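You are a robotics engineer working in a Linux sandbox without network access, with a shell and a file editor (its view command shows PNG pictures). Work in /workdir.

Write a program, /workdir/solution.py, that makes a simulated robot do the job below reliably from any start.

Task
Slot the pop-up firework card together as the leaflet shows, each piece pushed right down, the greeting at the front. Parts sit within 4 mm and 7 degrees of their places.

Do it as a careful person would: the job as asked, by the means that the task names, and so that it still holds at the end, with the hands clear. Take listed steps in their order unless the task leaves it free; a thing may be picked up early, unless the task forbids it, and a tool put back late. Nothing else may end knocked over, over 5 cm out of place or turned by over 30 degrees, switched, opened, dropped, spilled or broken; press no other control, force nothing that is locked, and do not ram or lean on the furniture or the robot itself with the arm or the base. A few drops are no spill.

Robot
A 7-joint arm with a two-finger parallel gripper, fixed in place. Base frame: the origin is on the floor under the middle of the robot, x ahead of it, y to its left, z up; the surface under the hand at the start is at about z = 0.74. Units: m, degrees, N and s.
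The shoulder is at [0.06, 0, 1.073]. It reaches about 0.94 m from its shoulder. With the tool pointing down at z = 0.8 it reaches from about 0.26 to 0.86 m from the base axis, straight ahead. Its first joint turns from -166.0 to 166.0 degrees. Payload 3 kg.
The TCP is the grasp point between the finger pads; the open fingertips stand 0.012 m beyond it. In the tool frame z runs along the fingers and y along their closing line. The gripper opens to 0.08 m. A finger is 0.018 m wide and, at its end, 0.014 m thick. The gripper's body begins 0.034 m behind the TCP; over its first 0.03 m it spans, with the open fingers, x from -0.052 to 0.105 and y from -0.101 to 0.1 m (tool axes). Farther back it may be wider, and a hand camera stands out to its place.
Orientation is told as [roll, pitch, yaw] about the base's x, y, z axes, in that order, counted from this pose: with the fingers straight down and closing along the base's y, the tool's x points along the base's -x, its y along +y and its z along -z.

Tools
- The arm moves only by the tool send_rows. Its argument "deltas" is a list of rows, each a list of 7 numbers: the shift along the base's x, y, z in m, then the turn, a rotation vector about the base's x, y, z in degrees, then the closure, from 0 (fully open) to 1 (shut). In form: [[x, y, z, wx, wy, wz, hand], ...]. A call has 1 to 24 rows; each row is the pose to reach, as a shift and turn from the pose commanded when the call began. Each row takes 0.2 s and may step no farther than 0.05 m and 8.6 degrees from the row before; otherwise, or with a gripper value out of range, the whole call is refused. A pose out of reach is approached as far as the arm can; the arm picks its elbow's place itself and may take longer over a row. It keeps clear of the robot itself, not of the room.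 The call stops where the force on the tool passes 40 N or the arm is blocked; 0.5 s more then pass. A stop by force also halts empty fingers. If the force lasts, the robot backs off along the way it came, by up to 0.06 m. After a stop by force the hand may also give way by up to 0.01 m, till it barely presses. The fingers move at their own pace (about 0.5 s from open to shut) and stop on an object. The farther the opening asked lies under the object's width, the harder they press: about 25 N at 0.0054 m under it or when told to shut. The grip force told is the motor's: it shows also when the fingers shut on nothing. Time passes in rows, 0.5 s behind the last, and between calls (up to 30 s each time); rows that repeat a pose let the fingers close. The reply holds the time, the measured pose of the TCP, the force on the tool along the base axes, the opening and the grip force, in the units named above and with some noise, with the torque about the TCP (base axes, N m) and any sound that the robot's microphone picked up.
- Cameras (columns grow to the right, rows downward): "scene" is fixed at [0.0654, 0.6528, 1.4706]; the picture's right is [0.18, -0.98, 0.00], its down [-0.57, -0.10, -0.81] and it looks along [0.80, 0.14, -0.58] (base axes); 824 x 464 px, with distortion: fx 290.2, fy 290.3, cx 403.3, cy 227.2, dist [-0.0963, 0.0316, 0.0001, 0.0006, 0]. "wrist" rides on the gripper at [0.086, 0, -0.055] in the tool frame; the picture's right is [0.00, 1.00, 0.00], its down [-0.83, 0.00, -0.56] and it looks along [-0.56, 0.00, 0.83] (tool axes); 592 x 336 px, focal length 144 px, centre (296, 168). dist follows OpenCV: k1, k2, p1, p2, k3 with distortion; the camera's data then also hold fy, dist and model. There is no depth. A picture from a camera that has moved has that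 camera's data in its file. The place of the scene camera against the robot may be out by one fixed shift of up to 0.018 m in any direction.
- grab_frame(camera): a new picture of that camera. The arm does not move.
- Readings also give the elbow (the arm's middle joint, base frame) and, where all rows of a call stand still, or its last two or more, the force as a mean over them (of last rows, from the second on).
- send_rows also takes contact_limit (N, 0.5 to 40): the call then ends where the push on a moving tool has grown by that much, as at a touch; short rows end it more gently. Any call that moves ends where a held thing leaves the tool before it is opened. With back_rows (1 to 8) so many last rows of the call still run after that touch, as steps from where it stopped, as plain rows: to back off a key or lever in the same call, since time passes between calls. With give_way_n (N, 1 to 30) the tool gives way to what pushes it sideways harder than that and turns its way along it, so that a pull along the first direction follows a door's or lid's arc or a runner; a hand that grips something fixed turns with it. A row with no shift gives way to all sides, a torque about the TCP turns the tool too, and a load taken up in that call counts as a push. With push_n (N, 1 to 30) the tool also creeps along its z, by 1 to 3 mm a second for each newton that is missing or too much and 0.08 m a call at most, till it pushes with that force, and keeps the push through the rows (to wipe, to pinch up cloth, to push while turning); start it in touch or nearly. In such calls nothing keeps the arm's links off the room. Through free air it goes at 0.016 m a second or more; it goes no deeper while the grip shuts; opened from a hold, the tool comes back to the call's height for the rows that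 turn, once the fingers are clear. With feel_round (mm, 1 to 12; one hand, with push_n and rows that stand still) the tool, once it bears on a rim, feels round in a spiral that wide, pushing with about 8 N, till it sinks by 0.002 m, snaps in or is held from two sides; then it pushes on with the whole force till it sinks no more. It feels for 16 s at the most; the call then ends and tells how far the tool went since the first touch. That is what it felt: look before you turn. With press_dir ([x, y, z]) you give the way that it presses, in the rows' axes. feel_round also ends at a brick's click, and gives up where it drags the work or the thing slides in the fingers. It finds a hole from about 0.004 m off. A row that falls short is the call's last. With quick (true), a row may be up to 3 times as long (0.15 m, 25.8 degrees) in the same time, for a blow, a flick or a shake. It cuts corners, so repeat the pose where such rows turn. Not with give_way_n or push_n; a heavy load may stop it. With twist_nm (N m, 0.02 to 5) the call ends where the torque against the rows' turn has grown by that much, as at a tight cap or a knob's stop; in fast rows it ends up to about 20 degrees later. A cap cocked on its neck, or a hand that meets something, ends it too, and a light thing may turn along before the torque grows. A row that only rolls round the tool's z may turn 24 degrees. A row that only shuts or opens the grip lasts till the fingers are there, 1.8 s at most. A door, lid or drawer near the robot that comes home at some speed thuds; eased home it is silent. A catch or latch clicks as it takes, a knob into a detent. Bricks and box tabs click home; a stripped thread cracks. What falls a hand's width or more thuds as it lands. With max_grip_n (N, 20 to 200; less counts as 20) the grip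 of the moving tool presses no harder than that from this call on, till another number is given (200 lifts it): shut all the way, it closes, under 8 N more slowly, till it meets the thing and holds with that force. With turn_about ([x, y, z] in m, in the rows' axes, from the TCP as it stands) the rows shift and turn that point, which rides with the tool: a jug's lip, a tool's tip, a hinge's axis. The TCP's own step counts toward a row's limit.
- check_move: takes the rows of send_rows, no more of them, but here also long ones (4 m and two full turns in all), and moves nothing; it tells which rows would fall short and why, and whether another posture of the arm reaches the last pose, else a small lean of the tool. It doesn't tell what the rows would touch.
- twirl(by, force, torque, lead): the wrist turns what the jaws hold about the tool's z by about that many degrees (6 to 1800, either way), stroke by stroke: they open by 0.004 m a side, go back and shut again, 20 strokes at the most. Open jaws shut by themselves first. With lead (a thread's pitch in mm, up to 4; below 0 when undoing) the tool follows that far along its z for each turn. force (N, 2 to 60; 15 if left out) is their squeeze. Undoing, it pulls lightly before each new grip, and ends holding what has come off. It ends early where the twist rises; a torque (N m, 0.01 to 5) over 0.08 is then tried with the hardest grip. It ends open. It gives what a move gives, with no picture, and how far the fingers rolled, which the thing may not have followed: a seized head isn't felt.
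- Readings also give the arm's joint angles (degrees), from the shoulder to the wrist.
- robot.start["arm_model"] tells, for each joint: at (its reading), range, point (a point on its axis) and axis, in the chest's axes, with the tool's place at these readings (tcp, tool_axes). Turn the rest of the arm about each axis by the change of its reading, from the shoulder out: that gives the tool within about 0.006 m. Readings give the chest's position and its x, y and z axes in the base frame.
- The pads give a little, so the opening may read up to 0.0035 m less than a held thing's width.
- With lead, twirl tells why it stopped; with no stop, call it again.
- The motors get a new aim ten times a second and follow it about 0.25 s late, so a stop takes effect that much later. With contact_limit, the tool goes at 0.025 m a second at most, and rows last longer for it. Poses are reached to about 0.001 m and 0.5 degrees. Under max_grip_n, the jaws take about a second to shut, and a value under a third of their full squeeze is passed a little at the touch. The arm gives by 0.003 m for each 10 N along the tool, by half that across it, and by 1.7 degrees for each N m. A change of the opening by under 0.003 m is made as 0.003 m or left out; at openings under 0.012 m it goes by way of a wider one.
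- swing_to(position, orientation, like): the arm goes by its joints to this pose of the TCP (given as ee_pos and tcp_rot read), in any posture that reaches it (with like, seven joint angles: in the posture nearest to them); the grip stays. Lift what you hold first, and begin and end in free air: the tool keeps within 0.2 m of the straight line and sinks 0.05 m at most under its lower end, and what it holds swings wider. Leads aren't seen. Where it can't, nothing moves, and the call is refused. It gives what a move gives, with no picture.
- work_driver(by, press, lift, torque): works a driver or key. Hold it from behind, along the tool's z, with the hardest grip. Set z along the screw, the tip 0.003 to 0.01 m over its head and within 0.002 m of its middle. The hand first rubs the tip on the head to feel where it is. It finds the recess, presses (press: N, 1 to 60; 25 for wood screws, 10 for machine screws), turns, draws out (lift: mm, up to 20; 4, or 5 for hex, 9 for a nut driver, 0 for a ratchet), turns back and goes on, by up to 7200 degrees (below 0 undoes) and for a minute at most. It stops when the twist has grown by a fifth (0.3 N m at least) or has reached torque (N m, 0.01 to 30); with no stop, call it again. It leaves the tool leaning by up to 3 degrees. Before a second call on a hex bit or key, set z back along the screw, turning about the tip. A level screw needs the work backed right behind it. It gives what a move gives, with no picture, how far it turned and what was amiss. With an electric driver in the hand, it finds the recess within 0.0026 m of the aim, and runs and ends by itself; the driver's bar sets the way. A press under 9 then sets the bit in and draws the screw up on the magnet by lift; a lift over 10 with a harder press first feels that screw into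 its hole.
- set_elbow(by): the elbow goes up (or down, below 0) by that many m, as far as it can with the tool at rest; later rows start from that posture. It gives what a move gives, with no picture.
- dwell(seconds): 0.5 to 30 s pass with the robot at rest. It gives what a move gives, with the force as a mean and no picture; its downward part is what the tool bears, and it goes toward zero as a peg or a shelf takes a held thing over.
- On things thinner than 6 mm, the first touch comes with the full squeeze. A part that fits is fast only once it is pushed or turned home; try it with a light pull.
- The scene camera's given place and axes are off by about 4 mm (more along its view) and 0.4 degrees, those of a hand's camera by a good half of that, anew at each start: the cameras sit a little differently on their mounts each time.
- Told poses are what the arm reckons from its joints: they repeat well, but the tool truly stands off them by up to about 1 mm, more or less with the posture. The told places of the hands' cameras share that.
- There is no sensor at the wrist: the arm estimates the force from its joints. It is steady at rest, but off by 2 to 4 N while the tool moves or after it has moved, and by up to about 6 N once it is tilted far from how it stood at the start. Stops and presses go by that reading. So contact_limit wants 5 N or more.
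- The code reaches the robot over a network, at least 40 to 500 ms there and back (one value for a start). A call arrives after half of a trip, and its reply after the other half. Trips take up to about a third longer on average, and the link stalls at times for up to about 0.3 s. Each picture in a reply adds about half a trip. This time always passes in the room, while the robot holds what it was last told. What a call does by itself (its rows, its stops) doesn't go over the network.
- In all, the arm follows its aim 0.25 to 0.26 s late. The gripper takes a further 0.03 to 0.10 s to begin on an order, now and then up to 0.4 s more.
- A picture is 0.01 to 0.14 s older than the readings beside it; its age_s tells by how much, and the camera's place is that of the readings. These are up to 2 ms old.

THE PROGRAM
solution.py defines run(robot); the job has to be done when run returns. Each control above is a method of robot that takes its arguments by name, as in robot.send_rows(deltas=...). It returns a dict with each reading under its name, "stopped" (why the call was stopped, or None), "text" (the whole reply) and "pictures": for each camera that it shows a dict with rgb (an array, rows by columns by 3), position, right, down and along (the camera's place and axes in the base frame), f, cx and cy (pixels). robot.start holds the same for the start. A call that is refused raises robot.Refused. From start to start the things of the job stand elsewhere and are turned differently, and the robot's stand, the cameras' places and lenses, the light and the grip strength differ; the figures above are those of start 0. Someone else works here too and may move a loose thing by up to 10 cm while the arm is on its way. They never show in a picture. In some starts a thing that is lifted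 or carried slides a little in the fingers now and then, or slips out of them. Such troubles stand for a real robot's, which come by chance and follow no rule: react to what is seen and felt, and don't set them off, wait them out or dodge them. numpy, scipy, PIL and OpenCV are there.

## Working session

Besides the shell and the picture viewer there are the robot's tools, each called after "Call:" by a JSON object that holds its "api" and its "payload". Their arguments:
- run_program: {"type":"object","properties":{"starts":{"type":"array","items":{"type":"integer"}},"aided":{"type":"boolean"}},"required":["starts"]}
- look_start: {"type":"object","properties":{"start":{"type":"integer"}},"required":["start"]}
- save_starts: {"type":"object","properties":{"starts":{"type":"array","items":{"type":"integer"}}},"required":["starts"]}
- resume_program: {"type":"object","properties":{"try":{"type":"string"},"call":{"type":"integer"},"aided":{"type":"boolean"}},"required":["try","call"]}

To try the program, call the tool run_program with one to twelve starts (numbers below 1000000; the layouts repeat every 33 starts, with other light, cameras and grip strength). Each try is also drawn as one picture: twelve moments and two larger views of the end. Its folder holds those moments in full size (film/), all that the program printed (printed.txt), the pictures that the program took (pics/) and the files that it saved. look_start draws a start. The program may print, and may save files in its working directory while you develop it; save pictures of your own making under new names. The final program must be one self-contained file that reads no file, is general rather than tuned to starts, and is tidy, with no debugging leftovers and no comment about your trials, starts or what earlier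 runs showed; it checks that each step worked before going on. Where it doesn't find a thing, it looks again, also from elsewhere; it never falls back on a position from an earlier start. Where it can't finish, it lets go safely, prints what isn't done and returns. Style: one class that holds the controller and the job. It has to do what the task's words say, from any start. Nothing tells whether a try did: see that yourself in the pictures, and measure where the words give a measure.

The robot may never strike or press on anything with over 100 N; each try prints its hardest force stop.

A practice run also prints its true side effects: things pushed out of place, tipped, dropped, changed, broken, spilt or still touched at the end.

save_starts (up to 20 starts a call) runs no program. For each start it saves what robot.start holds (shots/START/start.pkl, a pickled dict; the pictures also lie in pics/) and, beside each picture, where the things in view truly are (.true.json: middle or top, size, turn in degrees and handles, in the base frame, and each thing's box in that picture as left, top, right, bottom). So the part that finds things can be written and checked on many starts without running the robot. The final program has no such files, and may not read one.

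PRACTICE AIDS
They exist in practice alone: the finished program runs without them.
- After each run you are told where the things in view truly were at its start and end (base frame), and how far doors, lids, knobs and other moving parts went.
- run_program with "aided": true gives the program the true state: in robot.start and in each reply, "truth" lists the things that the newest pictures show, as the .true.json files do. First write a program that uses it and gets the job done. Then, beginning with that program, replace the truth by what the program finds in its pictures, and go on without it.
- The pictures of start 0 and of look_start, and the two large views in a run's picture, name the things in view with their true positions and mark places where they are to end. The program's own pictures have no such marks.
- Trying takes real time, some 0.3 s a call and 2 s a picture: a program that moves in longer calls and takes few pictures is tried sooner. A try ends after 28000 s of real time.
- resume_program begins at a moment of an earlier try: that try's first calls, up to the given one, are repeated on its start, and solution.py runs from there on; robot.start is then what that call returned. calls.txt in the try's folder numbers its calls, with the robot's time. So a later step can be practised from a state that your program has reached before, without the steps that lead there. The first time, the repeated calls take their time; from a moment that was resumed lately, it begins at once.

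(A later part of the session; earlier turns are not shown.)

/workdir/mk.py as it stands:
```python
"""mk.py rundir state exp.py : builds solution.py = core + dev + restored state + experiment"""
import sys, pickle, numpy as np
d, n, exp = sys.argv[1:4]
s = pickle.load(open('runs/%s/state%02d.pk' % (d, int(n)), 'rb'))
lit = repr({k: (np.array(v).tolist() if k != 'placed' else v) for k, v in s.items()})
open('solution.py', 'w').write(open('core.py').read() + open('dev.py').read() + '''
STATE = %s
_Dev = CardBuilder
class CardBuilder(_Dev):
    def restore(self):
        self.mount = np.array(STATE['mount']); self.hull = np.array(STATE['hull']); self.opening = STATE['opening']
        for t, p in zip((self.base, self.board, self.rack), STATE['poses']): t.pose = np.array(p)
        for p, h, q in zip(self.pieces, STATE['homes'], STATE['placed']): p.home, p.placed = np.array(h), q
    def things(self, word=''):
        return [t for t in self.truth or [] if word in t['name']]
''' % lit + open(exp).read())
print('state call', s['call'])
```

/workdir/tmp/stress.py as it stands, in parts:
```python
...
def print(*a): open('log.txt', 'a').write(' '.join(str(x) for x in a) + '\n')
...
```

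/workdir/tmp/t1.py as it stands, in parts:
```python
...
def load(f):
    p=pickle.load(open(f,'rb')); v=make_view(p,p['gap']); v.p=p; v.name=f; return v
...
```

Call:
{"api": "run_program", "payload": {"starts": [53,54,55,56,57,58,59,60,61,62], "aided": true}}

```text
start 53: the program ran to its end; ended at 1068 s after 726 calls; force stops 0; side effects: none; picture: runs/063_start53/film.png
truly, at the start (base frame, m): pop-up card base middle [0.608, 0.37, 0.765], turned -62.0 degrees; slotted card strut middle [0.745, 0.2, 0.763], turned 22.0 degrees; slotted card strut middle [0.768, 0.145, 0.763], turned 22.0 degrees; slotted card strut middle [0.791, 0.089, 0.763], turned 22.0 degrees; short firework cut-out middle [0.354, 0.484, 0.781], turned -47.0 degrees; short firework cut-out middle [0.399, 0.436, 0.781], turned -47.0 degrees; short firework cut-out middle [0.309, 0.532, 0.781], turned -47.0 degrees; medium firework cut-out middle [0.454, 0.487, 0.794], turned -47.0 degrees; medium firework cut-out middle [0.363, 0.583, 0.794], turned -47.0 degrees; medium firework cut-out middle [0.409, 0.535, 0.794], turned -47.0 degrees; tall firework cut-out middle [0.419, 0.636, 0.807], turned -47.0 degrees; tall firework cut-out middle [0.51, 0.54, 0.807], turned -47.0 degrees; tall firework cut-out middle [0.465, 0.588, 0.807], turned -47.0 degrees; night sky backdrop middle [0.881, 0.192, 0.818], turned -68.0 degrees; cut-out board middle [0.409, 0.535, 0.751], turned -47.0 degrees
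truly, at the end (base frame, m): pop-up card base middle [0.613, 0.374, 0.765], turned -46.0 degrees; slotted card strut middle [0.586, 0.403, 0.776], turned 44.0 degrees; slotted card strut middle [0.613, 0.374, 0.776], turned 44.0 degrees; slotted card strut middle [0.641, 0.345, 0.776], turned 44.0 degrees; short firework cut-out middle [0.559, 0.374, 0.798], turned -46.0 degrees; short firework cut-out middle [0.585, 0.347, 0.798], turned -46.0 degrees; short firework cut-out middle [0.613, 0.318, 0.798], turned -46.0 degrees; medium firework cut-out middle [0.575, 0.392, 0.811], turned -46.0 degrees; medium firework cut-out middle [0.602, 0.363, 0.811], turned -46.0 degrees; medium firework cut-out middle [0.63, 0.334, 0.811], turned -46.0 degrees; tall firework cut-out middle [0.593, 0.408, 0.824], turned -46.0 degrees; tall firework cut-out middle [0.62, 0.38, 0.824], turned -46.0 degrees; tall firework cut-out middle [0.648, 0.352, 0.824], turned -46.0 degrees; night sky backdrop middle [0.641, 0.401, 0.835], turned 134.0 degrees
FINAL -40,1/0 0,-1/0 40,0/0 | -2,-0/5 -0,+0/0 -0,-0/1 
FINAL -40,-1/0 0,0/0 41,0/0 | +0,-0/0 -0,+0/0 +1,-0/0 +0,-3/5 -1,-2/3 +0,-2/3 
FINAL -40,0/0 0,0/0 40,0/0 | +0,-1/0 -0,-0/0 +0,-0/0 -0,-0/0 -1,-2/3 +0,-3/5 +0,-4/5 +0,-4/5 -1,-4/5 
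FINAL -39,-1/0 0,0/0 40,0/0 | +1,-0/0 -0,-0/0 +0,-0/0 +4,-0/5 +0,-3/5 +0,-3/5 +3,-4/6 +0,-4/5 -1,-4/5 bd +0,+0/0
FINAL -40,0/0 0,-1/0 40,0/0 | +2,-0/5 -0,-0/0 +0,-0/0 +0,-2/5 +0,-3/5 +0,-3/5 +1,-4/5 +0,-4/5 -0,-4/5 bd -0,-1/0 [l3 l6 l3 l6 l3]

start 54: the program ran to its end; ended at 676 s after 540 calls; force stops 0; side effects: none; picture: runs/063_start54/film.png
truly, at the start (base frame, m): pop-up card base middle [0.392, 0.388, 0.765], turned -74.0 degrees; slotted card strut middle [0.59, 0.227, 0.763], turned 60.0 degrees; slotted card strut middle [0.642, 0.197, 0.763], turned 60.0 degrees; slotted card strut middle [0.693, 0.166, 0.763], turned 60.0 degrees; short firework cut-out middle [0.226, 0.536, 0.781], turned -42.0 degrees; short firework cut-out middle [0.275, 0.491, 0.781], turned -42.0 degrees; short firework cut-out middle [0.177, 0.58, 0.781], turned -42.0 degrees; medium firework cut-out middle [0.326, 0.547, 0.794], turned -42.0 degrees; medium firework cut-out middle [0.228, 0.635, 0.794], turned -42.0 degrees; medium firework cut-out middle [0.277, 0.591, 0.794], turned -42.0 degrees; tall firework cut-out middle [0.28, 0.692, 0.807], turned -42.0 degrees; tall firework cut-out middle [0.377, 0.604, 0.807], turned -42.0 degrees; tall firework cut-out middle [0.328, 0.648, 0.807], turned -42.0 degrees; night sky backdrop middle [0.704, 0.302, 0.818], turned -30.0 degrees; strut board middle [0.662, 0.231, 0.751], turned -30.0 degrees
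truly, at the end (base frame, m): pop-up card base middle [0.392, 0.387, 0.765], turned -43.0 degrees; slotted card strut middle [0.363, 0.415, 0.776], turned 47.0 degrees; slotted card strut middle [0.392, 0.388, 0.776], turned 47.0 degrees; slotted card strut middle [0.421, 0.36, 0.776], turned 47.0 degrees; short firework cut-out middle [0.337, 0.387, 0.798], turned -43.0 degrees; short firework cut-out middle [0.365, 0.359, 0.798], turned -43.0 degrees; short firework cut-out middle [0.395, 0.332, 0.798], turned -43.0 degrees; medium firework cut-out middle [0.353, 0.404, 0.811], turned -43.0 degrees; medium firework cut-out middle [0.382, 0.376, 0.811], turned -43.0 degrees; medium firework cut-out middle [0.411, 0.348, 0.811], turned -43.0 degrees; tall firework cut-out middle [0.369, 0.422, 0.824], turned -43.0 degrees; tall firework cut-out middle [0.398, 0.394, 0.824], turned -43.0 degrees; tall firework cut-out middle [0.428, 0.367, 0.824], turned -43.0 degrees; night sky backdrop middle [0.419, 0.416, 0.835], turned -43.0 degrees; cut-out board middle [0.277, 0.591, 0.751], turned -42.0 degrees; strut board middle [0.661, 0.231, 0.751], turned -30.0 degrees
FINAL -40,1/0 -1,1/0 39,0/0 | +0,+1/0 -0,+1/0 -1,+0/0 
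FINAL -40,0/0 0,0/0 40,-1/0 | +0,+1/0 +1,+0/0 -0,-1/0 +1,-2/5 +1,-3/5 +0,-3/5 
FINAL -40,1/0 0,0/0 40,0/0 | -0,+0/0 -1,+0/0 +0,+0/0 +1,-2/5 -0,-2/5 +1,-2/5 -1,-3/5 -0,-4/5 +1,-4/5 
FINAL -40,0/0 -1,0/0 40,0/0 | +0,+1/0 -0,-0/0 -0,+0/0 +0,-2/5 +0,-2/5 +1,-3/5 -1,-4/5 -0,-4/5 +0,-3/5 bd +0,-5/5
FINAL -40,0/0 -1,0/0 40,0/0 | -0,+1/0 -1,-0/0 -0,+1/0 -0,-2/5 +0,-2/5 +1,-3/5 -1,-3/5 -0,-4/5 -0,-3/5 bd -0,+0/0 [l9]

start 55: the program ran to its end; ended at 917 s after 621 calls; force stops 0; side effects: none; picture: runs/063_start55/film.png
truly, at the start (base frame, m): pop-up card base middle [0.651, 0.318, 0.765], turned -167.0 degrees; slotted card strut middle [0.737, 0.171, 0.763], turned 43.0 degrees; slotted card strut middle [0.778, 0.128, 0.763], turned 43.0 degrees; slotted card strut middle [0.82, 0.084, 0.763], turned 43.0 degrees; short firework cut-out middle [0.373, 0.474, 0.781], turned -46.0 degrees; short firework cut-out middle [0.419, 0.427, 0.781], turned -46.0 degrees; short firework cut-out middle [0.327, 0.521, 0.781], turned -46.0 degrees; medium firework cut-out middle [0.473, 0.479, 0.794], turned -46.0 degrees; medium firework cut-out middle [0.38, 0.574, 0.794], turned -46.0 degrees; medium firework cut-out middle [0.427, 0.526, 0.794], turned -46.0 degrees; tall firework cut-out middle [0.435, 0.627, 0.807], turned -46.0 degrees; tall firework cut-out middle [0.528, 0.533, 0.807], turned -46.0 degrees; tall firework cut-out middle [0.482, 0.58, 0.807], turned -46.0 degrees; night sky backdrop middle [0.868, 0.212, 0.818], turned -47.0 degrees; cut-out board middle [0.427, 0.526, 0.751], turned -46.0 degrees
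truly, at the end (base frame, m): pop-up card base middle [0.654, 0.32, 0.765], turned -46.0 degrees; slotted card strut middle [0.627, 0.35, 0.776], turned 43.0 degrees; slotted card strut middle [0.654, 0.32, 0.776], turned 44.0 degrees; slotted card strut middle [0.682, 0.291, 0.776], turned 43.0 degrees; short firework cut-out middle [0.599, 0.323, 0.798], turned -47.0 degrees; short firework cut-out middle [0.626, 0.294, 0.798], turned -46.0 degrees; short firework cut-out middle [0.653, 0.265, 0.798], turned -47.0 degrees; medium firework cut-out middle [0.616, 0.339, 0.811], turned -47.0 degrees; medium firework cut-out middle [0.643, 0.31, 0.811], turned -47.0 degrees; medium firework cut-out middle [0.67, 0.281, 0.811], turned -47.0 degrees; tall firework cut-out middle [0.633, 0.356, 0.824], turned -47.0 degrees; tall firework cut-out middle [0.661, 0.327, 0.824], turned -46.0 degrees; tall firework cut-out middle [0.689, 0.298, 0.824], turned -47.0 degrees; night sky backdrop middle [0.683, 0.347, 0.835], turned -46.0 degrees; strut board middle [0.807, 0.154, 0.751], turned -47.0 degrees; pop-up card leaflet middle [0.87, 0.53, 0.873], turned -32.0 degrees
FINAL -40,1/0 0,1/0 40,0/0 | +1,+1/0 +1,+1/0 -0,+1/0 
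FINAL -39,1/0 0,1/0 40,2/0 | +1,+1/0 +1,+1/0 -0,+1/0 +1,-2/5 +0,-1/5 -0,-2/5 
FINAL -40,1/0 1,1/0 40,1/0 | +1,+1/0 +1,+1/0 +1,+1/0 +1,-2/5 +4,+1/5 -0,-1/5 -1,-3/5 +1,-3/5 +1,-3/5 
FINAL -39,0/0 1,1/0 41,1/0 | +1,+1/0 +0,+1/0 +0,+1/0 +1,-1/5 +5,+1/5 +0,-2/5 +0,-3/5 +2,-3/5 +1,-3/5 bd +1,+1/0
FINAL -40,1/0 1,0/0 41,1/0 | +1,+1/0 +0,+1/0 +0,+1/0 +1,-1/5 +0,-2/5 +0,-2/5 +0,-3/5 +0,-3/5 +1,-2/5 bd +1,+1/0 [l4 l7 l4]

start 56: the program ran to its end; ended at 776 s after 598 calls; force stops 0; side effects: none; picture: runs/063_start56/film.png
truly, at the start (base frame, m): pop-up card base middle [0.544, 0.346, 0.765], turned 80.0 degrees; slotted card strut middle [0.691, 0.184, 0.763], turned 31.0 degrees; slotted card strut middle [0.722, 0.133, 0.763], turned 31.0 degrees; slotted card strut middle [0.753, 0.081, 0.763], turned 31.0 degrees; short firework cut-out middle [0.307, 0.46, 0.781], turned -46.0 degrees; short firework cut-out middle [0.352, 0.412, 0.781], turned -46.0 degrees; short firework cut-out middle [0.261, 0.507, 0.781], turned -46.0 degrees; medium firework cut-out middle [0.407, 0.464, 0.794], turned -46.0 degrees; medium firework cut-out middle [0.315, 0.559, 0.794], turned -46.0 degrees; medium firework cut-out middle [0.361, 0.511, 0.794], turned -46.0 degrees; tall firework cut-out middle [0.371, 0.612, 0.807], turned -46.0 degrees; tall firework cut-out middle [0.462, 0.517, 0.807], turned -46.0 degrees; tall firework cut-out middle [0.417, 0.564, 0.807], turned -46.0 degrees; night sky backdrop middle [0.827, 0.195, 0.818], turned -59.0 degrees; cut-out board middle [0.361, 0.511, 0.751], turned -46.0 degrees; yellow baby t-shirt middle [0.143, 0.795, 0.748], its own corners (two of the hem, then the upper outer ends) [[0.037,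 0.766, 0.742], [0.042, 0.761, 0.755], [0.047, 0.867, 0.745], [0.052, 0.879, 0.749]], the middle of its top edge [0.144, 0.686, 0.761], 32% lying open
truly, at the end (base frame, m): pop-up card base middle [0.55, 0.348, 0.765], turned -45.0 degrees; slotted card strut middle [0.521, 0.377, 0.776], turned 45.0 degrees; slotted card strut middle [0.55, 0.349, 0.776], turned 45.0 degrees; slotted card strut middle [0.578, 0.321, 0.776], turned 45.0 degrees; short firework cut-out middle [0.494, 0.35, 0.798], turned -44.0 degrees; short firework cut-out middle [0.523, 0.321, 0.798], turned -45.0 degrees; short firework cut-out middle [0.55, 0.293, 0.798], turned -45.0 degrees; medium firework cut-out middle [0.51, 0.366, 0.811], turned -45.0 degrees; medium firework cut-out middle [0.539, 0.338, 0.811], turned -45.0 degrees; medium firework cut-out middle [0.567, 0.31, 0.811], turned -45.0 degrees; tall firework cut-out middle [0.528, 0.384, 0.824], turned -45.0 degrees; tall firework cut-out middle [0.556, 0.356, 0.824], turned -45.0 degrees; tall firework cut-out middle [0.585, 0.327, 0.824], turned -45.0 degrees; night sky backdrop middle [0.577, 0.377, 0.835], turned -45.0 degrees
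FINAL -39,1/0 0,1/0 41,0/0 | +1,+1/0 +0,+0/0 -0,+0/0 
FINAL -39,1/0 1,0/0 41,0/0 | +0,+1/0 +1,+0/0 +0,-1/0 +1,-2/5 +1,-2/5 +1,-3/5 
FINAL -40,1/0 1,1/0 40,1/0 | +0,+2/0 +1,+1/0 +0,+0/0 +1,-1/5 +1,-1/5 +0,-2/5 +1,-2/5 +1,-3/5 +0,-4/5 
FINAL -39,1/0 1,1/0 41,0/0 | +0,+1/0 +1,+1/0 +0,-0/0 +1,-2/5 +1,-2/5 +1,-2/5 +1,-2/5 +0,-3/5 +2,-3/5 bd +1,+1/0
FINAL -40,0/0 1,1/0 40,0/0 | +0,+1/0 +1,+1/0 +0,-0/0 +0,-2/5 +1,-2/5 +0,-2/5 +1,-3/5 +0,-3/5 +1,-4/5 bd +0,+0/0 []

start 57: the program ran to its end; ended at 718 s after 557 calls; force stops 0; side effects: none; picture: runs/063_start57/film.png
truly, at the start (base frame, m): pop-up card base middle [0.566, 0.355, 0.765], turned 12.0 degrees; slotted card strut middle [0.737, 0.277, 0.763], turned 23.0 degrees; slotted card strut middle [0.761, 0.222, 0.763], turned 23.0 degrees; slotted card strut middle [0.784, 0.166, 0.763], turned 23.0 degrees; short firework cut-out middle [0.38, 0.519, 0.781], turned -42.0 degrees; short firework cut-out middle [0.429, 0.475, 0.781], turned -42.0 degrees; short firework cut-out middle [0.331, 0.563, 0.781], turned -42.0 degrees; medium firework cut-out middle [0.479, 0.531, 0.794], turned -42.0 degrees; medium firework cut-out middle [0.381, 0.619, 0.794], turned -42.0 degrees; medium firework cut-out middle [0.43, 0.575, 0.794], turned -42.0 degrees; tall firework cut-out middle [0.433, 0.677, 0.807], turned -42.0 degrees; tall firework cut-out middle [0.531, 0.588, 0.807], turned -42.0 degrees; tall firework cut-out middle [0.482, 0.632, 0.807], turned -42.0 degrees; night sky backdrop middle [0.874, 0.269, 0.818], turned -67.0 degrees; cut-out board middle [0.43, 0.575, 0.751], turned -42.0 degrees
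truly, at the end (base frame, m): pop-up card base middle [0.551, 0.368, 0.765], turned -42.0 degrees; slotted card strut middle [0.521, 0.395, 0.776], turned 48.0 degrees; slotted card strut middle [0.551, 0.368, 0.776], turned 48.0 degrees; slotted card strut middle [0.581, 0.342, 0.776], turned 48.0 degrees; short firework cut-out middle [0.496, 0.366, 0.798], turned -42.0 degrees; short firework cut-out middle [0.525, 0.34, 0.798], turned -42.0 degrees; short firework cut-out middle [0.555, 0.313, 0.798], turned -42.0 degrees; medium firework cut-out middle [0.511, 0.384, 0.811], turned -42.0 degrees; medium firework cut-out middle [0.541, 0.357, 0.811], turned -42.0 degrees; medium firework cut-out middle [0.57, 0.331, 0.811], turned -42.0 degrees; tall firework cut-out middle [0.527, 0.402, 0.824], turned -42.0 degrees; tall firework cut-out middle [0.557, 0.376, 0.824], turned -42.0 degrees; tall firework cut-out middle [0.587, 0.349, 0.824], turned -42.0 degrees; night sky backdrop middle [0.577, 0.398, 0.835], turned -42.0 degrees; cut-out board middle [0.43, 0.576, 0.751], turned -42.0 degrees; strut board middle [0.796, 0.238, 0.751], turned -67.0 degrees
FINAL -39,0/0 2,0/0 41,0/0 | +1,+1/0 +1,-0/0 +1,+0/0 
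FINAL -39,0/0 1,0/0 42,-1/0 | +1,-0/0 +1,-0/0 +0,-0/0 +1,-3/5 +0,-3/5 +1,-3/5 
FINAL -39,0/0 1,0/0 41,0/0 | +1,-0/0 +1,-0/0 +1,+0/0 +1,-3/5 +1,-2/5 +1,-3/5 +1,-4/5 +1,-4/5 +1,-4/5 
FINAL -39,0/0 1,-1/0 41,0/0 | +1,+0/0 +0,+0/0 +1,-0/0 +1,-2/5 +1,-3/5 -0,-3/5 +1,-4/5 +0,-4/5 +1,-4/5 bd +1,-0/0
FINAL -39,-1/0 1,-1/0 41,0/0 | +1,+0/0 +0,-0/0 +1,-0/0 +1,-2/5 +1,-3/5 -0,-3/5 +1,-4/5 +0,-4/5 +1,-4/5 bd +1,-0/0 []

start 58: the program ran to its end; ended at 286 s after 218 calls; force stops 0; side effects: none; picture: runs/063_start58/film.png
truly, at the start (base frame, m): pop-up card base middle [0.502, 0.31, 0.765], turned 77.0 degrees; slotted card strut middle [0.658, 0.178, 0.763], turned 60.0 degrees; slotted card strut middle [0.71, 0.148, 0.763], turned 60.0 degrees; slotted card strut middle [0.762, 0.118, 0.763], turned 60.0 degrees; short firework cut-out middle [0.302, 0.458, 0.781], turned -46.0 degrees; short firework cut-out middle [0.348, 0.411, 0.781], turned -46.0 degrees; short firework cut-out middle [0.256, 0.506, 0.781], turned -46.0 degrees; medium firework cut-out middle [0.402, 0.464, 0.794], turned -46.0 degrees; medium firework cut-out middle [0.309, 0.558, 0.794], turned -46.0 degrees; medium firework cut-out middle [0.355, 0.511, 0.794], turned -46.0 degrees; tall firework cut-out middle [0.364, 0.612, 0.807], turned -46.0 degrees; tall firework cut-out middle [0.457, 0.517, 0.807], turned -46.0 degrees; tall firework cut-out middle [0.41, 0.565, 0.807], turned -46.0 degrees; night sky backdrop middle [0.771, 0.254, 0.818], turned -30.0 degrees; cut-out board middle [0.355, 0.511, 0.751], turned -46.0 degrees
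truly, at the end (base frame, m): pop-up card base middle [0.505, 0.307, 0.765], turned -46.0 degrees; slotted card strut middle [0.478, 0.336, 0.776], turned 44.0 degrees; slotted card strut middle [0.506, 0.308, 0.776], turned 44.0 degrees; slotted card strut middle [0.533, 0.278, 0.776], turned 44.0 degrees; short firework cut-out middle [0.45, 0.309, 0.798], turned -46.0 degrees; short firework cut-out middle [0.477, 0.28, 0.798], turned -46.0 degrees; short firework cut-out middle [0.256, 0.506, 0.781], turned -46.0 degrees; medium firework cut-out middle [0.402, 0.464, 0.794], turned -46.0 degrees; medium firework cut-out middle [0.309, 0.558, 0.794], turned -46.0 degrees; medium firework cut-out middle [0.355, 0.511, 0.794], turned -46.0 degrees; tall firework cut-out middle [0.364, 0.612, 0.807], turned -46.0 degrees; tall firework cut-out middle [0.457, 0.517, 0.807], turned -46.0 degrees; tall firework cut-out middle [0.41, 0.565, 0.807], turned -46.0 degrees; night sky backdrop middle [0.771, 0.254, 0.818], turned -30.0 degrees; cut-out board middle [0.355, 0.511, 0.751], turned -46.0 degrees
Not finished: the hand did not get to [0.255 0.507 0.945]: out of reach.
Not in the card: short teal cut-out, medium yellow cut-out, medium teal cut-out, medium pink cut-out, tall teal cut-out, tall pink cut-out, tall yellow cut-out, backdrop

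start 59: the program ran to its end; ended at 821 s after 564 calls; force stops 0; side effects: none; picture: runs/063_start59/film.png
truly, at the start (base frame, m): pop-up card base middle [0.598, 0.321, 0.765], turned 85.0 degrees; slotted card strut middle [0.714, 0.212, 0.763], turned 46.0 degrees; slotted card strut middle [0.757, 0.17, 0.763], turned 46.0 degrees; slotted card strut middle [0.801, 0.129, 0.763], turned 46.0 degrees; short firework cut-out middle [0.368, 0.46, 0.781], turned -45.0 degrees; short firework cut-out middle [0.414, 0.413, 0.781], turned -45.0 degrees; short firework cut-out middle [0.321, 0.506, 0.781], turned -45.0 degrees; medium firework cut-out middle [0.467, 0.466, 0.794], turned -45.0 degrees; medium firework cut-out middle [0.374, 0.559, 0.794], turned -45.0 degrees; medium firework cut-out middle [0.421, 0.513, 0.794], turned -45.0 degrees; tall firework cut-out middle [0.428, 0.614, 0.807], turned -45.0 degrees; tall firework cut-out middle [0.522, 0.52, 0.807], turned -45.0 degrees; tall firework cut-out middle [0.475, 0.567, 0.807], turned -45.0 degrees; night sky backdrop middle [0.842, 0.259, 0.818], turned -44.0 degrees
truly, at the end (base frame, m): pop-up card base middle [0.602, 0.322, 0.765], turned -46.0 degrees; slotted card strut middle [0.574, 0.351, 0.776], turned 44.0 degrees; slotted card strut middle [0.602, 0.322, 0.776], turned 44.0 degrees; slotted card strut middle [0.63, 0.293, 0.776], turned 44.0 degrees; short firework cut-out middle [0.546, 0.324, 0.798], turned -46.0 degrees; short firework cut-out middle [0.574, 0.296, 0.798], turned -46.0 degrees; short firework cut-out middle [0.602, 0.267, 0.798], turned -46.0 degrees; medium firework cut-out middle [0.563, 0.341, 0.811], turned -46.0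 degrees; medium firework cut-out middle [0.59, 0.312, 0.811], turned -46.0 degrees; medium firework cut-out middle [0.619, 0.282, 0.811], turned -46.0 degrees; tall firework cut-out middle [0.581, 0.358, 0.824], turned -46.0 degrees; tall firework cut-out middle [0.609, 0.329, 0.824], turned -46.0 degrees; tall firework cut-out middle [0.637, 0.3, 0.824], turned -46.0 degrees; night sky backdrop middle [0.63, 0.349, 0.835], turned -46.0 degrees; strut board middle [0.786, 0.197, 0.751], turned -44.0 degrees; cut-out board middle [0.421, 0.513, 0.751], turned -45.0 degrees
FINAL -39,0/0 1,0/0 41,0/0 | +0,+1/0 +1,+0/0 +1,+0/0 
FINAL -39,0/0 0,0/0 41,0/0 | -0,+1/0 +0,+0/0 +0,+0/0 +0,-2/5 +1,-2/5 +1,-2/5 
FINAL -39,0/0 1,0/0 41,0/0 | -0,+1/0 +0,-1/0 +0,+0/0 +0,-2/5 -0,-3/5 +2,-3/5 -0,-4/5 +1,-5/5 +1,-3/5 
FINAL -39,0/0 1,-1/0 42,-1/0 | +1,-0/0 +0,+0/0 +1,+0/0 +0,-2/5 +0,-3/5 +2,-3/5 +0,-4/5 +1,-4/5 +1,-4/5 bd +1,-1/0
FINAL -39,0/0 1,0/0 41,0/0 | +1,+0/0 +0,+1/0 +1,+1/0 +0,-2/5 +0,-3/5 +2,-3/5 +1,-3/5 +1,-3/5 +1,-3/5 bd +1,-0/0 []

start 60: the program ran to its end; ended at 649 s after 531 calls; force stops 0; side effects: none; picture: runs/063_start60/film.png
truly, at the start (base frame, m): pop-up card base middle [0.568, 0.391, 0.765], turned -99.0 degrees; slotted card strut middle [0.671, 0.231, 0.763], turned 49.0 degrees; slotted card strut middle [0.716, 0.192, 0.763], turned 49.0 degrees; slotted card strut middle [0.762, 0.152, 0.763], turned 49.0 degrees; short firework cut-out middle [0.332, 0.495, 0.781], turned -45.0 degrees; short firework cut-out middle [0.379, 0.448, 0.781], turned -45.0 degrees; short firework cut-out middle [0.286, 0.542, 0.781], turned -45.0 degrees; medium firework cut-out middle [0.432, 0.501, 0.794], turned -45.0 degrees;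 medium firework cut-out middle [0.339, 0.595, 0.794], turned -45.0 degrees; medium firework cut-out middle [0.385, 0.548, 0.794], turned -45.0 degrees; tall firework cut-out middle [0.393, 0.649, 0.807], turned -45.0 degrees; tall firework cut-out middle [0.486, 0.556, 0.807], turned -45.0 degrees; tall firework cut-out middle [0.44, 0.602, 0.807], turned -45.0 degrees; night sky backdrop middle [0.797, 0.284, 0.818], turned -41.0 degrees; cut-out board middle [0.385, 0.548, 0.751], turned -45.0 degrees
truly, at the end (base frame, m): pop-up card base middle [0.58, 0.388, 0.765], turned -45.0 degrees; slotted card strut middle [0.552, 0.416, 0.776], turned 45.0 degrees; slotted card strut middle [0.58, 0.388, 0.776], turned 45.0 degrees; slotted card strut middle [0.608, 0.36, 0.776], turned 45.0 degrees; short firework cut-out middle [0.524, 0.389, 0.798], turned -45.0 degrees; short firework cut-out middle [0.553, 0.361, 0.798], turned -45.0 degrees; short firework cut-out middle [0.581, 0.333, 0.798], turned -45.0 degrees; medium firework cut-out middle [0.541, 0.405, 0.811], turned -45.0 degrees; medium firework cut-out middle [0.569, 0.377, 0.811], turned -45.0 degrees; medium firework cut-out middle [0.598, 0.349, 0.811], turned -45.0 degrees; tall firework cut-out middle [0.558, 0.423, 0.824], turned -45.0 degrees; tall firework cut-out middle [0.586, 0.395, 0.824], turned -45.0 degrees; tall firework cut-out middle [0.615, 0.366, 0.824], turned -45.0 degrees; night sky backdrop middle [0.608, 0.416, 0.835], turned -45.0 degrees
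FINAL -40,1/0 0,0/0 40,0/0 | +1,+1/0 +0,+0/0 -1,-1/0 
FINAL -39,0/0 0,0/0 41,0/0 | +0,+0/0 +0,+0/0 -0,-0/0 +1,-3/5 -0,-3/5 +1,-3/5 
FINAL -40,0/0 0,0/0 40,0/0 | -1,+0/0 -1,+1/0 -1,+0/0 -0,-2/5 +0,-2/5 -0,-3/5 -0,-4/5 -0,-3/5 +1,-4/5 
FINAL -39,0/0 1,0/0 40,0/0 | -0,+0/0 +0,+1/0 -0,+0/0 +1,-2/5 +0,-3/5 +1,-2/5 +0,-3/5 -0,-4/5 +1,-4/5 bd +1,+1/0
FINAL -39,1/0 0,0/0 40,0/0 | -0,+1/0 +0,+1/0 -0,+1/0 +1,-2/5 +0,-2/5 +1,-2/5 +0,-3/5 -0,-4/5 +1,-4/5 bd +1,+1/0 []

start 61: the program ran to its end; ended at 804 s after 635 calls; force stops 0; side effects: none; picture: runs/063_start61/film.png
truly, at the start (base frame, m): pop-up card base middle [0.615, 0.379, 0.765], turned -158.0 degrees; slotted card strut middle [0.73, 0.209, 0.763], turned 46.0 degrees; slotted card strut middle [0.774, 0.167, 0.763], turned 46.0 degrees; slotted card strut middle [0.817, 0.125, 0.763], turned 46.0 degrees; short firework cut-out middle [0.4, 0.516, 0.781], turned -46.0 degrees; short firework cut-out middle [0.445, 0.468, 0.781], turned -46.0 degrees; short firework cut-out middle [0.354, 0.564, 0.781], turned -46.0 degrees; medium firework cut-out middle [0.499, 0.52, 0.794], turned -46.0 degrees; medium firework cut-out middle [0.408, 0.616, 0.794], turned -46.0 degrees; medium firework cut-out middle [0.454, 0.568, 0.794], turned -46.0 degrees; tall firework cut-out middle [0.464, 0.669, 0.807], turned -46.0 degrees; tall firework cut-out middle [0.555, 0.573, 0.807], turned -46.0 degrees; tall firework cut-out middle [0.51, 0.621, 0.807], turned -46.0 degrees; night sky backdrop middle [0.859, 0.255, 0.818], turned -44.0 degrees; cut-out board middle [0.454, 0.568, 0.751], turned -46.0 degrees; yellow baby t-shirt middle [0.249, 0.831, 0.748], its own corners (two of the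 hem, then the upper outer ends) [[0.143, 0.801, 0.742], [0.148, 0.796, 0.755], [0.153, 0.902, 0.745], [0.158, 0.914, 0.749]], the middle of its top edge [0.25, 0.721, 0.761], 32% lying open
truly, at the end (base frame, m): pop-up card base middle [0.621, 0.379, 0.765], turned -46.0 degrees; slotted card strut middle [0.593, 0.408, 0.776], turned 44.0 degrees; slotted card strut middle [0.621, 0.379, 0.776], turned 44.0 degrees; slotted card strut middle [0.648, 0.35, 0.776], turned 44.0 degrees; short firework cut-out middle [0.566, 0.38, 0.798], turned -46.0 degrees; short firework cut-out middle [0.592, 0.353, 0.798], turned -46.0 degrees; short firework cut-out middle [0.62, 0.324, 0.798], turned -46.0 degrees; medium firework cut-out middle [0.582, 0.397, 0.811], turned -46.0 degrees; medium firework cut-out middle [0.611, 0.37, 0.811], turned -46.0 degrees; medium firework cut-out middle [0.638, 0.338, 0.811], turned -46.0 degrees; tall firework cut-out middle [0.6, 0.414, 0.824], turned -46.0 degrees; tall firework cut-out middle [0.627, 0.386, 0.824], turned -46.0 degrees; tall firework cut-out middle [0.655, 0.356, 0.824], turned -46.0 degrees; night sky backdrop middle [0.649, 0.406, 0.835], turned -46.0 degrees; cut-out board middle [0.454, 0.568, 0.751], turned -46.0 degrees; strut board middle [0.8, 0.195, 0.751], turned -43.0 degrees
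FINAL -40,0/0 -1,1/0 40,0/0 | -1,+0/0 -1,+1/0 -0,+1/1 
FINAL -40,1/0 0,0/0 40,0/0 | -1,+1/0 -2,-0/0 -1,+1/0 -1,-2/5 -1,+2/3 -0,-2/5 
FINAL -40,0/0 -1,0/0 39,0/1 | -1,+0/0 -1,+0/0 -3,+1/6 -0,-2/5 -1,+2/3 -2,-2/6 +0,-3/5 -0,-4/5 -5,-0/6 
FINAL -41,0/0 0,0/0 39,0/0 | -0,+0/0 -2,+1/0 -1,+1/0 -0,-2/5 -1,+1/2 +2,+0/5 +3,-3/6 -1,-3/5 +4,+0/5 bd -0,+0/0
FINAL -41,0/0 0,0/0 39,0/0 | +1,+0/5 -1,+0/0 -1,+1/0 -0,-2/5 -1,-0/0 +1,-3/6 -0,-4/5 -1,-3/5 -0,-4/5 bd -0,+0/0 [l5 l6 l8]

start 62: the program ran to its end; ended at 764 s after 562 calls; force stops 0; side effects: none; picture: runs/063_start62/film.png
truly, at the start (base frame, m): pop-up card base middle [0.638, -0.177, 0.765], turned 142.0 degrees; slotted card strut middle [0.719, -0.357, 0.763], turned -29.0 degrees; slotted card strut middle [0.689, -0.409, 0.763], turned -29.0 degrees; slotted card strut middle [0.66, -0.461, 0.763], turned -29.0 degrees; short firework cut-out middle [0.644, 0.079, 0.781], turned -87.0 degrees; short firework cut-out middle [0.648, 0.013, 0.781], turned -87.0 degrees; short firework cut-out middle [0.641, 0.145, 0.781], turned -87.0 degrees; medium firework cut-out middle [0.723, 0.017, 0.794], turned -87.0 degrees; medium firework cut-out middle [0.715, 0.149, 0.794], turned -87.0 degrees; medium firework cut-out middle [0.719, 0.083, 0.794], turned -87.0 degrees; tall firework cut-out middle [0.792, 0.153, 0.807], turned -87.0 degrees; tall firework cut-out middle [0.8, 0.021, 0.807], turned -87.0 degrees; tall firework cut-out middle [0.796, 0.087, 0.807], turned -87.0 degrees; night sky backdrop middle [0.796, -0.469, 0.818], turned -119.0 degrees
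truly, at the end (base frame, m): pop-up card base middle [0.634, -0.137, 0.765], turned -87.0 degrees; slotted card strut middle [0.632, -0.097, 0.776], turned 3.0 degrees; slotted card strut middle [0.634, -0.137, 0.776], turned 3.0 degrees; slotted card strut middle [0.637, -0.177, 0.776], turned 3.0 degrees; short firework cut-out middle [0.593, -0.099, 0.798], turned -87.0 degrees; short firework cut-out middle [0.596, -0.139, 0.798], turned -87.0 degrees; short firework cut-out middle [0.598, -0.179, 0.798], turned -87.0 degrees; medium firework cut-out middle [0.617, -0.098, 0.811], turned -87.0 degrees; medium firework cut-out middle [0.619, -0.138, 0.811], turned -87.0 degrees; medium firework cut-out middle [0.621, -0.178, 0.811], turned -87.0 degrees; tall firework cut-out middle [0.641, -0.096, 0.824], turned -87.0 degrees; tall firework cut-out middle [0.644, -0.136, 0.824], turned -87.0 degrees; tall firework cut-out middle [0.646, -0.177, 0.824], turned -87.0 degrees; night sky backdrop middle [0.674, -0.135, 0.835], turned -87.0 degrees; cut-out board middle [0.719, 0.083, 0.751], turned -87.0 degrees; strut board middle [0.722, -0.428, 0.751], turned -120.0 degrees
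FINAL -40,0/0 0,0/0 40,0/0 | +1,-0/0 -0,+1/0 -2,+0/5 
FINAL -40,0/0 0,1/0 40,0/0 | +0,-0/0 -1,+0/0 -0,+0/0 +1,-2/5 -0,-3/5 -0,-3/5 
FINAL -40,-1/0 0,0/0 40,-1/0 | +0,-1/0 -0,-0/0 -0,-1/0 +1,-4/5 -0,-3/5 +0,-3/5 -1,-3/3 -1,-4/5 +0,-4/5 
FINAL -40,-1/0 0,-1/0 40,0/0 | -0,-1/0 +0,+0/0 +0,-0/0 +0,-3/5 +0,-3/5 +0,-3/5 -0,-4/5 -0,-4/5 +1,-4/5 bd +0,+0/0
FINAL -40,0/0 0,0/0 40,0/0 | -0,-0/0 -0,+0/0 -0,+0/0 +0,-2/5 +0,-2/5 +0,-3/5 -1,-4/5 -0,-3/5 +1,-4/5 bd +0,+1/0 []
```

```bash
cd /workdir; python3 tmp/ss.py 063 | grep -v FINAL
```

```text
== 063_start53
  slip at c62 put left strut [268 32 96] > v22[36 2 64] r0 t0 > grip w3 0,0R ok
  slip at c523 slide [539 52 169] > v75[283 10 78] r0 t0 > grip w3 0,0RS ok
== 063_start54
== 063_start55
== 063_start56
  ? > X > X > X
  slip at c370 take medium pink [88 -21 126] > v52[-175 -37 55] r0 t0 > grip w3 0,0RS ok
== 063_start57
== 063_start58
  Not finished: the hand did not get to [0.255 0.507 0.945]: out of reach.
  Not in the card: short teal, medium yellow, medium teal, medium pink, tall teal, tall pink, tall yellow, backd
== 063_start59
== 063_start60
== 063_start61
== 063_start62
```

```bash
cd /workdir/runs; python3 - <<'E'
import pickle,numpy as np
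np.set_printoptions(suppress=True,precision=4,linewidth=200)
t=pickle.load(open('/workdir/runs/063_start58/trace.pk','rb'))
for r in t[-7:]: print(r[0],np.array(r[1]),r[2],r[3],r[4],r[5],r[6])
E
grep -B4 -A3 "insert False" 063_start56/log.txt | cut -c1-200
```

```text
take short teal cut-out [0. 0. 0. 0. 0. 0.] [0.4764, 0.2819, 0.8498] [0.0, -0.5, 133.6] [1.1, 0.4, -2.1] 0.0201 274.1
take short teal cut-out [0.     0.     0.0952 0.     0.     0.    ] [0.4762, 0.2818, 0.9451] [0.0, -0.5, 133.6] [1.2, 0.9, -0.5] 0.0201 275.3
take short teal cut-out [-0.221   0.2247 -0.0001 -0.3598 -0.3472  0.7444] [0.2914, 0.4703, 0.9449] [0.1, -0.1, 134.2] [0.8, 1.2, -0.4] 0.0201 278.0
take short teal cut-out [ 0.0001 -0.      0.04    0.      0.      0.    ] [0.2917, 0.4705, 0.9854] [0.1, -0.1, 134.2] [0.5, 1.8, -0.2] 0.0201 279.4
take short teal cut-out [0. 0. 0. 0. 0. 0.] [0.2914, 0.4706, 0.9851] [0.1, -0.1, 134.2] [0.5, 1.8, -0.2] 0.0201 280.2
take short teal cut-out [ 0.      0.      0.     -0.002  -0.1414 -0.0001] [0.2913, 0.4705, 0.985] [-0.4, 0.0, 134.3] [1.7, 2.0, -0.8] 0.0201 281.0
take short teal cut-out [0.    0.    0.115 0.    0.    0.   ] [0.2905, 0.4702, 1.1007] [-0.4, 0.0, 134.3] [2.1, 1.3, -0.9] 0.0201 282.6
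  track v040 cut-out board True 0.75 [0.68 0.18 0.07] (array([-0.4,  0.4]), 0.1)
  track v041 base True 0.91 [-0.1   0.29 -0.05] (array([-0.6,  0.5]), 0.3)
   slide [-0.32  0.05  0.21]
   STOP stopped in row 9: the force on the tool changed by as much as was aske [0.535 0.335 0.861] [1.4, 0.1, 0.3]
   insert False off [ 0.4 -0.3 11.5] [ 0.  -0.3  0. ] [1.4, 0.1, 0.3]
  track v042 base True 0.90 [ 0.14 -0.09 -0.01] (array([-0.4,  0.4]), 0.3)
   slide [-0.15  0.2   0.2 ]
   STOP stopped in row 9: the force on the tool changed by as much as was aske [0.535 0.335 0.861] [1.5, -1.0, 0.8]
   insert False off [-0.1 -0.  11.7] [-0.2 -0.   0. ] [1.5, -1.0, 0.8]
  track v043 base True 0.90 [-0.19  0.04  0.04] (array([-0.6,  0.4]), 0.3)
   slide [-0.42 -0.07  0.2 ]
   STOP stopped in row 10: the force on the tool changed by as much as was ask [0.536 0.335 0.861] [1.4, 0.6, -0.2]
   insert False off [ 0.6  0.4 11.3] [ 0.3 -0.3 -0.1] [1.4, 0.6, -0.2]
  track v044 base True 0.92 [ 0.04  0.22 -0.06] (array([-0.6,  0.7]), 0.2)
   slide [-0.27 -0.03  0.14]
   insert True off [-0.4  0.1  0.8] [ 0.1  0.1 -0.2] [0.0, -1.0, -0.3]
```

```bash
cd /workdir; tail -9 runs/063_start58/calls.txt; cat > tmp/e19.py <<'E'
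    def build(self):
        self.restore(); print('FINAL', self.state['text'])
        print('FINAL', self.robot.check_move(deltas=[[-0.036, 0.036, 0, 0, 0, 0, 0.75]])['text'])
        self.state = self.robot.set_elbow(by=0.2); print('FINAL', self.state['text'])
        print('FINAL', self.robot.check_move(deltas=[[-0.036, 0.036, 0, 0, 0, 0, 0.75]])['text'])
E
python3 mk.py 063_start58 5 tmp/e19.py
```

```text
210 272.8 s grab_frame
211 274.1 s send_rows
212 275.3 s send_rows
213 278.0 s send_rows
214 279.4 s send_rows
215 280.2 s send_rows
216 281.0 s send_rows
217 282.6 s send_rows
218 286.1 s swing_to
state call 210
```

Call:
{"api": "resume_program", "payload": {"try": "063_start58", "call": 213}}

```text
start 58: the program ran to its end; ended at 287 s after 8 calls; force stops 0; side effects: none; picture: runs/064_start58/film.png
truly, at the start (base frame, m): pop-up card base middle [0.502, 0.31, 0.765], turned 77.0 degrees; slotted card strut middle [0.658, 0.178, 0.763], turned 60.0 degrees; slotted card strut middle [0.71, 0.148, 0.763], turned 60.0 degrees; slotted card strut middle [0.762, 0.118, 0.763], turned 60.0 degrees; short firework cut-out middle [0.302, 0.458, 0.781], turned -46.0 degrees; short firework cut-out middle [0.348, 0.411, 0.781], turned -46.0 degrees; short firework cut-out middle [0.256, 0.506, 0.781], turned -46.0 degrees; medium firework cut-out middle [0.402, 0.464, 0.794], turned -46.0 degrees; medium firework cut-out middle [0.309, 0.558, 0.794], turned -46.0 degrees; medium firework cut-out middle [0.355, 0.511, 0.794], turned -46.0 degrees; tall firework cut-out middle [0.364, 0.612, 0.807], turned -46.0 degrees; tall firework cut-out middle [0.457, 0.517, 0.807], turned -46.0 degrees; tall firework cut-out middle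 [0.41, 0.565, 0.807], turned -46.0 degrees; night sky backdrop middle [0.771, 0.254, 0.818], turned -30.0 degrees; cut-out board middle [0.355, 0.511, 0.751], turned -46.0 degrees
truly, at the end (base frame, m): pop-up card base middle [0.505, 0.307, 0.765], turned -46.0 degrees; slotted card strut middle [0.478, 0.336, 0.776], turned 44.0 degrees; slotted card strut middle [0.506, 0.308, 0.776], turned 44.0 degrees; slotted card strut middle [0.533, 0.278, 0.776], turned 44.0 degrees; short firework cut-out middle [0.45, 0.309, 0.798], turned -46.0 degrees; short firework cut-out middle [0.477, 0.28, 0.798], turned -46.0 degrees; short firework cut-out middle [0.256, 0.506, 0.781], turned -46.0 degrees; medium firework cut-out middle [0.402, 0.464, 0.794], turned -46.0 degrees; medium firework cut-out middle [0.309, 0.558, 0.794], turned -46.0 degrees; medium firework cut-out middle [0.355, 0.511, 0.794], turned -46.0 degrees; tall firework cut-out middle [0.364, 0.612, 0.807], turned -46.0 degrees; tall firework cut-out middle [0.457, 0.517, 0.807], turned -46.0 degrees; tall firework cut-out middle [0.41, 0.565, 0.807], turned -46.0 degrees; night sky backdrop middle [0.771, 0.254, 0.818], turned -30.0 degrees; cut-out board middle [0.355, 0.511, 0.751], turned -46.0 degrees
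FINAL clock: 278.0
ee_pos: [0.2913, 0.4704, 0.945]
tcp_rot: [0.1, -0.1, 134.2]
wrist_force: [0.8, 1.2, -0.4]
moment: [-0.23, -0.03, 0.09]
finger_gap: 0.0201
finger_force: 0.0
joint angles: [163.6, -55.6, -91.4, 126.2, -61.6, 69.5, -30.0]
elbow: [0.335, 0.0051, 1.2501]
out of reach, approached as far as the arm can: row 9 (row 9: joint 1 at its end (1 is at the shoulder); short by 0.019 m and 0.0 degrees)
joints allow a turn about the tool's z of: [150.0, -180.0]
chest position: [-0.0001, 0.0001, 1.0729]
chest axes: [[1.0, 0.0001, 0.0], [-0.0001, 1.0, 0.0001], [0.0, -0.0001, 1.0]]
FINAL would fall short: row 1 (row 1: joint 1 at its end (1 is at the shoulder); short by 0.05 m and 0.0 degrees; another posture of the arm reaches the last pose)
FINAL clock: 279.1
ee_pos: [0.2912, 0.4705, 0.945]
tcp_rot: [0.1, -0.1, 134.3]
wrist_force: [0.9, 1.5, 0.1]
moment: [-0.17, 0.11, 0.19]
finger_gap: 0.0201
finger_force: 0.1
joint angles: [163.7, -53.9, -92.0, 126.4, -60.3, 68.2, -30.7]
elbow: [0.3299, 0.007, 1.2571]
out of reach, approached as far as the arm can: row 1
chest position: [-0.0001, 0.0001, 1.0729]
chest axes: [[1.0, 0.0, 0.0], [0.0, 1.0, 0.0], [0.0, 0.0, 1.0]]
FINAL would fall short: row 1 (row 1: joint 1 at its end (1 is at the shoulder); short by 0.05 m and 0.0 degrees; another posture of the arm reaches the last pose)
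```

View /workdir/runs/063_start58/film.png

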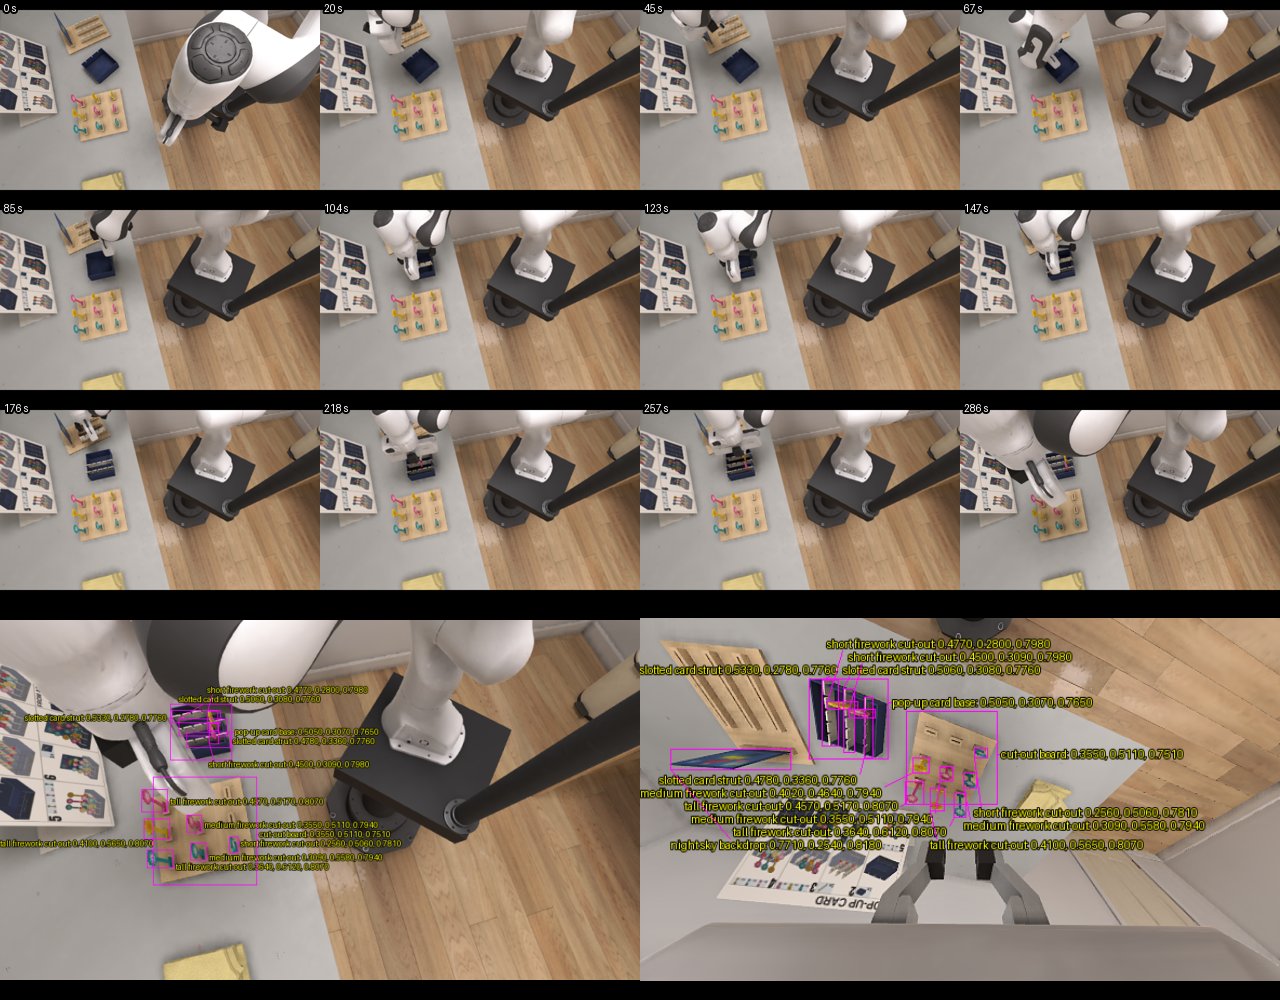

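Call:
{"api": "save_starts", "payload": {"starts": [58,63,64,65,66,67,68,69,70,71]}}

```text
shots/58: start.pkl, pics/000_scene.true.json, pics/000_wrist.true.json
shots/63: start.pkl, pics/000_scene.true.json, pics/000_wrist.true.json
shots/64: start.pkl, pics/000_scene.true.json, pics/000_wrist.true.json
shots/65: start.pkl, pics/000_scene.true.json, pics/000_wrist.true.json
shots/66: start.pkl, pics/000_scene.true.json, pics/000_wrist.true.json
shots/67: start.pkl, pics/000_scene.true.json, pics/000_wrist.true.json
shots/68: start.pkl, pics/000_scene.true.json, pics/000_wrist.true.json
shots/69: start.pkl, pics/000_scene.true.json, pics/000_wrist.true.json
shots/70: start.pkl, pics/000_scene.true.json, pics/000_wrist.true.json
shots/71: start.pkl, pics/000_scene.true.json, pics/000_wrist.true.json
```

```bash
cd /workdir; python3 - <<'E'
import pickle,glob,numpy as np
np.set_printoptions(suppress=True,precision=3,linewidth=200)
for f in sorted(glob.glob('shots/*/start.pkl'),key=lambda f:int(f.split('/')[1])):
    s=pickle.load(open(f,'rb')); j=s['joint angles']
    if abs(j[2])>8 or abs(j[4])>8 or abs(j[0])>70 or '58' in f or max(map(abs,s['tcp_rot']))>3: print(f.split('/')[1],s['ee_pos'],s['tcp_rot'],j,np.array(s['pictures']['scene']['position']))
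t=pickle.load(open('/workdir/runs/063_start58/trace.pk','rb'))
for r in t[:6]: print(r[0],np.array(r[1]),r[2],r[3],r[6])
E
```

```text
3 [0.1669, 0.4462, 1.0941] [-0.1, 0.0, -0.1] [75.6, -16.3, 0.8, 132.8, 0.3, 63.5, 76.4] [0.054 0.642 1.305]
8 [0.0997, 0.534, 1.0932] [0.0, 0.0, 0.0] [77.9, -3.1, 7.7, 118.8, 0.5, 64.2, 85.4] [0.391 0.644 1.306]
10 [0.0627, 0.368, 1.0803] [0.0, 0.0, 0.0] [72.8, -33.8, 15.3, 148.7, 9.4, 64.4, 81.6] [0.058 0.49  1.308]
15 [0.1398, 0.3608, 1.0056] [0.0, 0.0, 0.0] [76.8, -26.6, 0.8, 156.0, 0.4, 50.6, 77.2] [0.064 0.655 1.47 ]
16 [0.1034, 0.4058, 0.9935] [0.0, 0.0, 0.0] [73.6, -18.2, 10.4, 150.4, 4.4, 47.7, 80.6] [0.401 0.641 1.465]
17 [0.1874, 0.5166, 1.0396] [0.0, 0.0, -0.1] [75.3, -0.8, 0.8, 124.3, 0.0, 56.4, 76.2] [0.398 0.644 1.464]
24 [0.131, 0.4205, 1.0339] [-0.1, 0.1, -0.1] [78.7, -18.3, 1.7, 144.1, 0.7, 54.3, 80.0] [0.397 0.495 1.463]
26 [0.1477, 0.3943, 1.0252] [0.0, 0.0, 0.3] [76.0, -21.7, 1.5, 148.7, 0.7, 53.0, 76.6] [0.053 0.639 1.306]
28 [0.0688, 0.4165, 1.0463] [0.0, 0.0, 0.0] [70.1, -22.2, 17.9, 144.7, 8.0, 56.8, 82.4] [0.057 0.488 1.308]
58 [0.0472, 0.391, 1.0405] [0.0, 0.0, 0.1] [67.1, -27.7, 24.0, 149.1, 13.0, 57.2, 81.4] [0.053 0.495 1.464]
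65 [0.2249, 0.4778, 1.0954] [0.0, 0.0, 0.0] [70.7, -8.3, 0.2, 124.4, 0.0, 63.8, 70.9] [0.22  0.64  1.305]
68 [0.0423, 0.3946, 1.0014] [0.0, 0.0, 0.0] [64.8, -23.8, 28.1, 151.7, 14.3, 50.4, 81.5] [0.394 0.643 1.465]
70 [0.5161, -0.073, 1.0034] [0.0, 0.1, 0.0] [9.3, -9.9, -18.2, 140.1, -4.0, 49.5, -6.0] [0.234 0.499 1.469]
survey [-0.003  0.079  0.01   0.     0.    91.761] [0.0445, 0.4697, 1.0496] [0.2, 0.0, 91.9] 3.4
survey [  0.279  -0.08    0.     -0.056  -0.195 -35.97 ] [0.3232, 0.39, 1.0505] [-0.1, 0.1, 55.9] 6.0
survey [   0.189   -0.071   -0.071    0.124   -0.104 -101.775] [0.5127, 0.3186, 0.9797] [-0.3, 0.2, -45.8] 10.2
survey [-0.011 -0.008  0.     0.305 -0.247 80.879] [0.5019, 0.3104, 0.9798] [0.3, -0.2, 35.1] 13.4
survey [ 0.     0.     0.    -0.276 -0.29  89.979] [0.5016, 0.3106, 0.9799] [-0.1, 0.1, 125.0] 16.8
survey [ 0.    -0.     0.    -0.09   0.129 90.079] [0.5022, 0.311, 0.98] [0.1, -0.2, -144.9] 20.1
```

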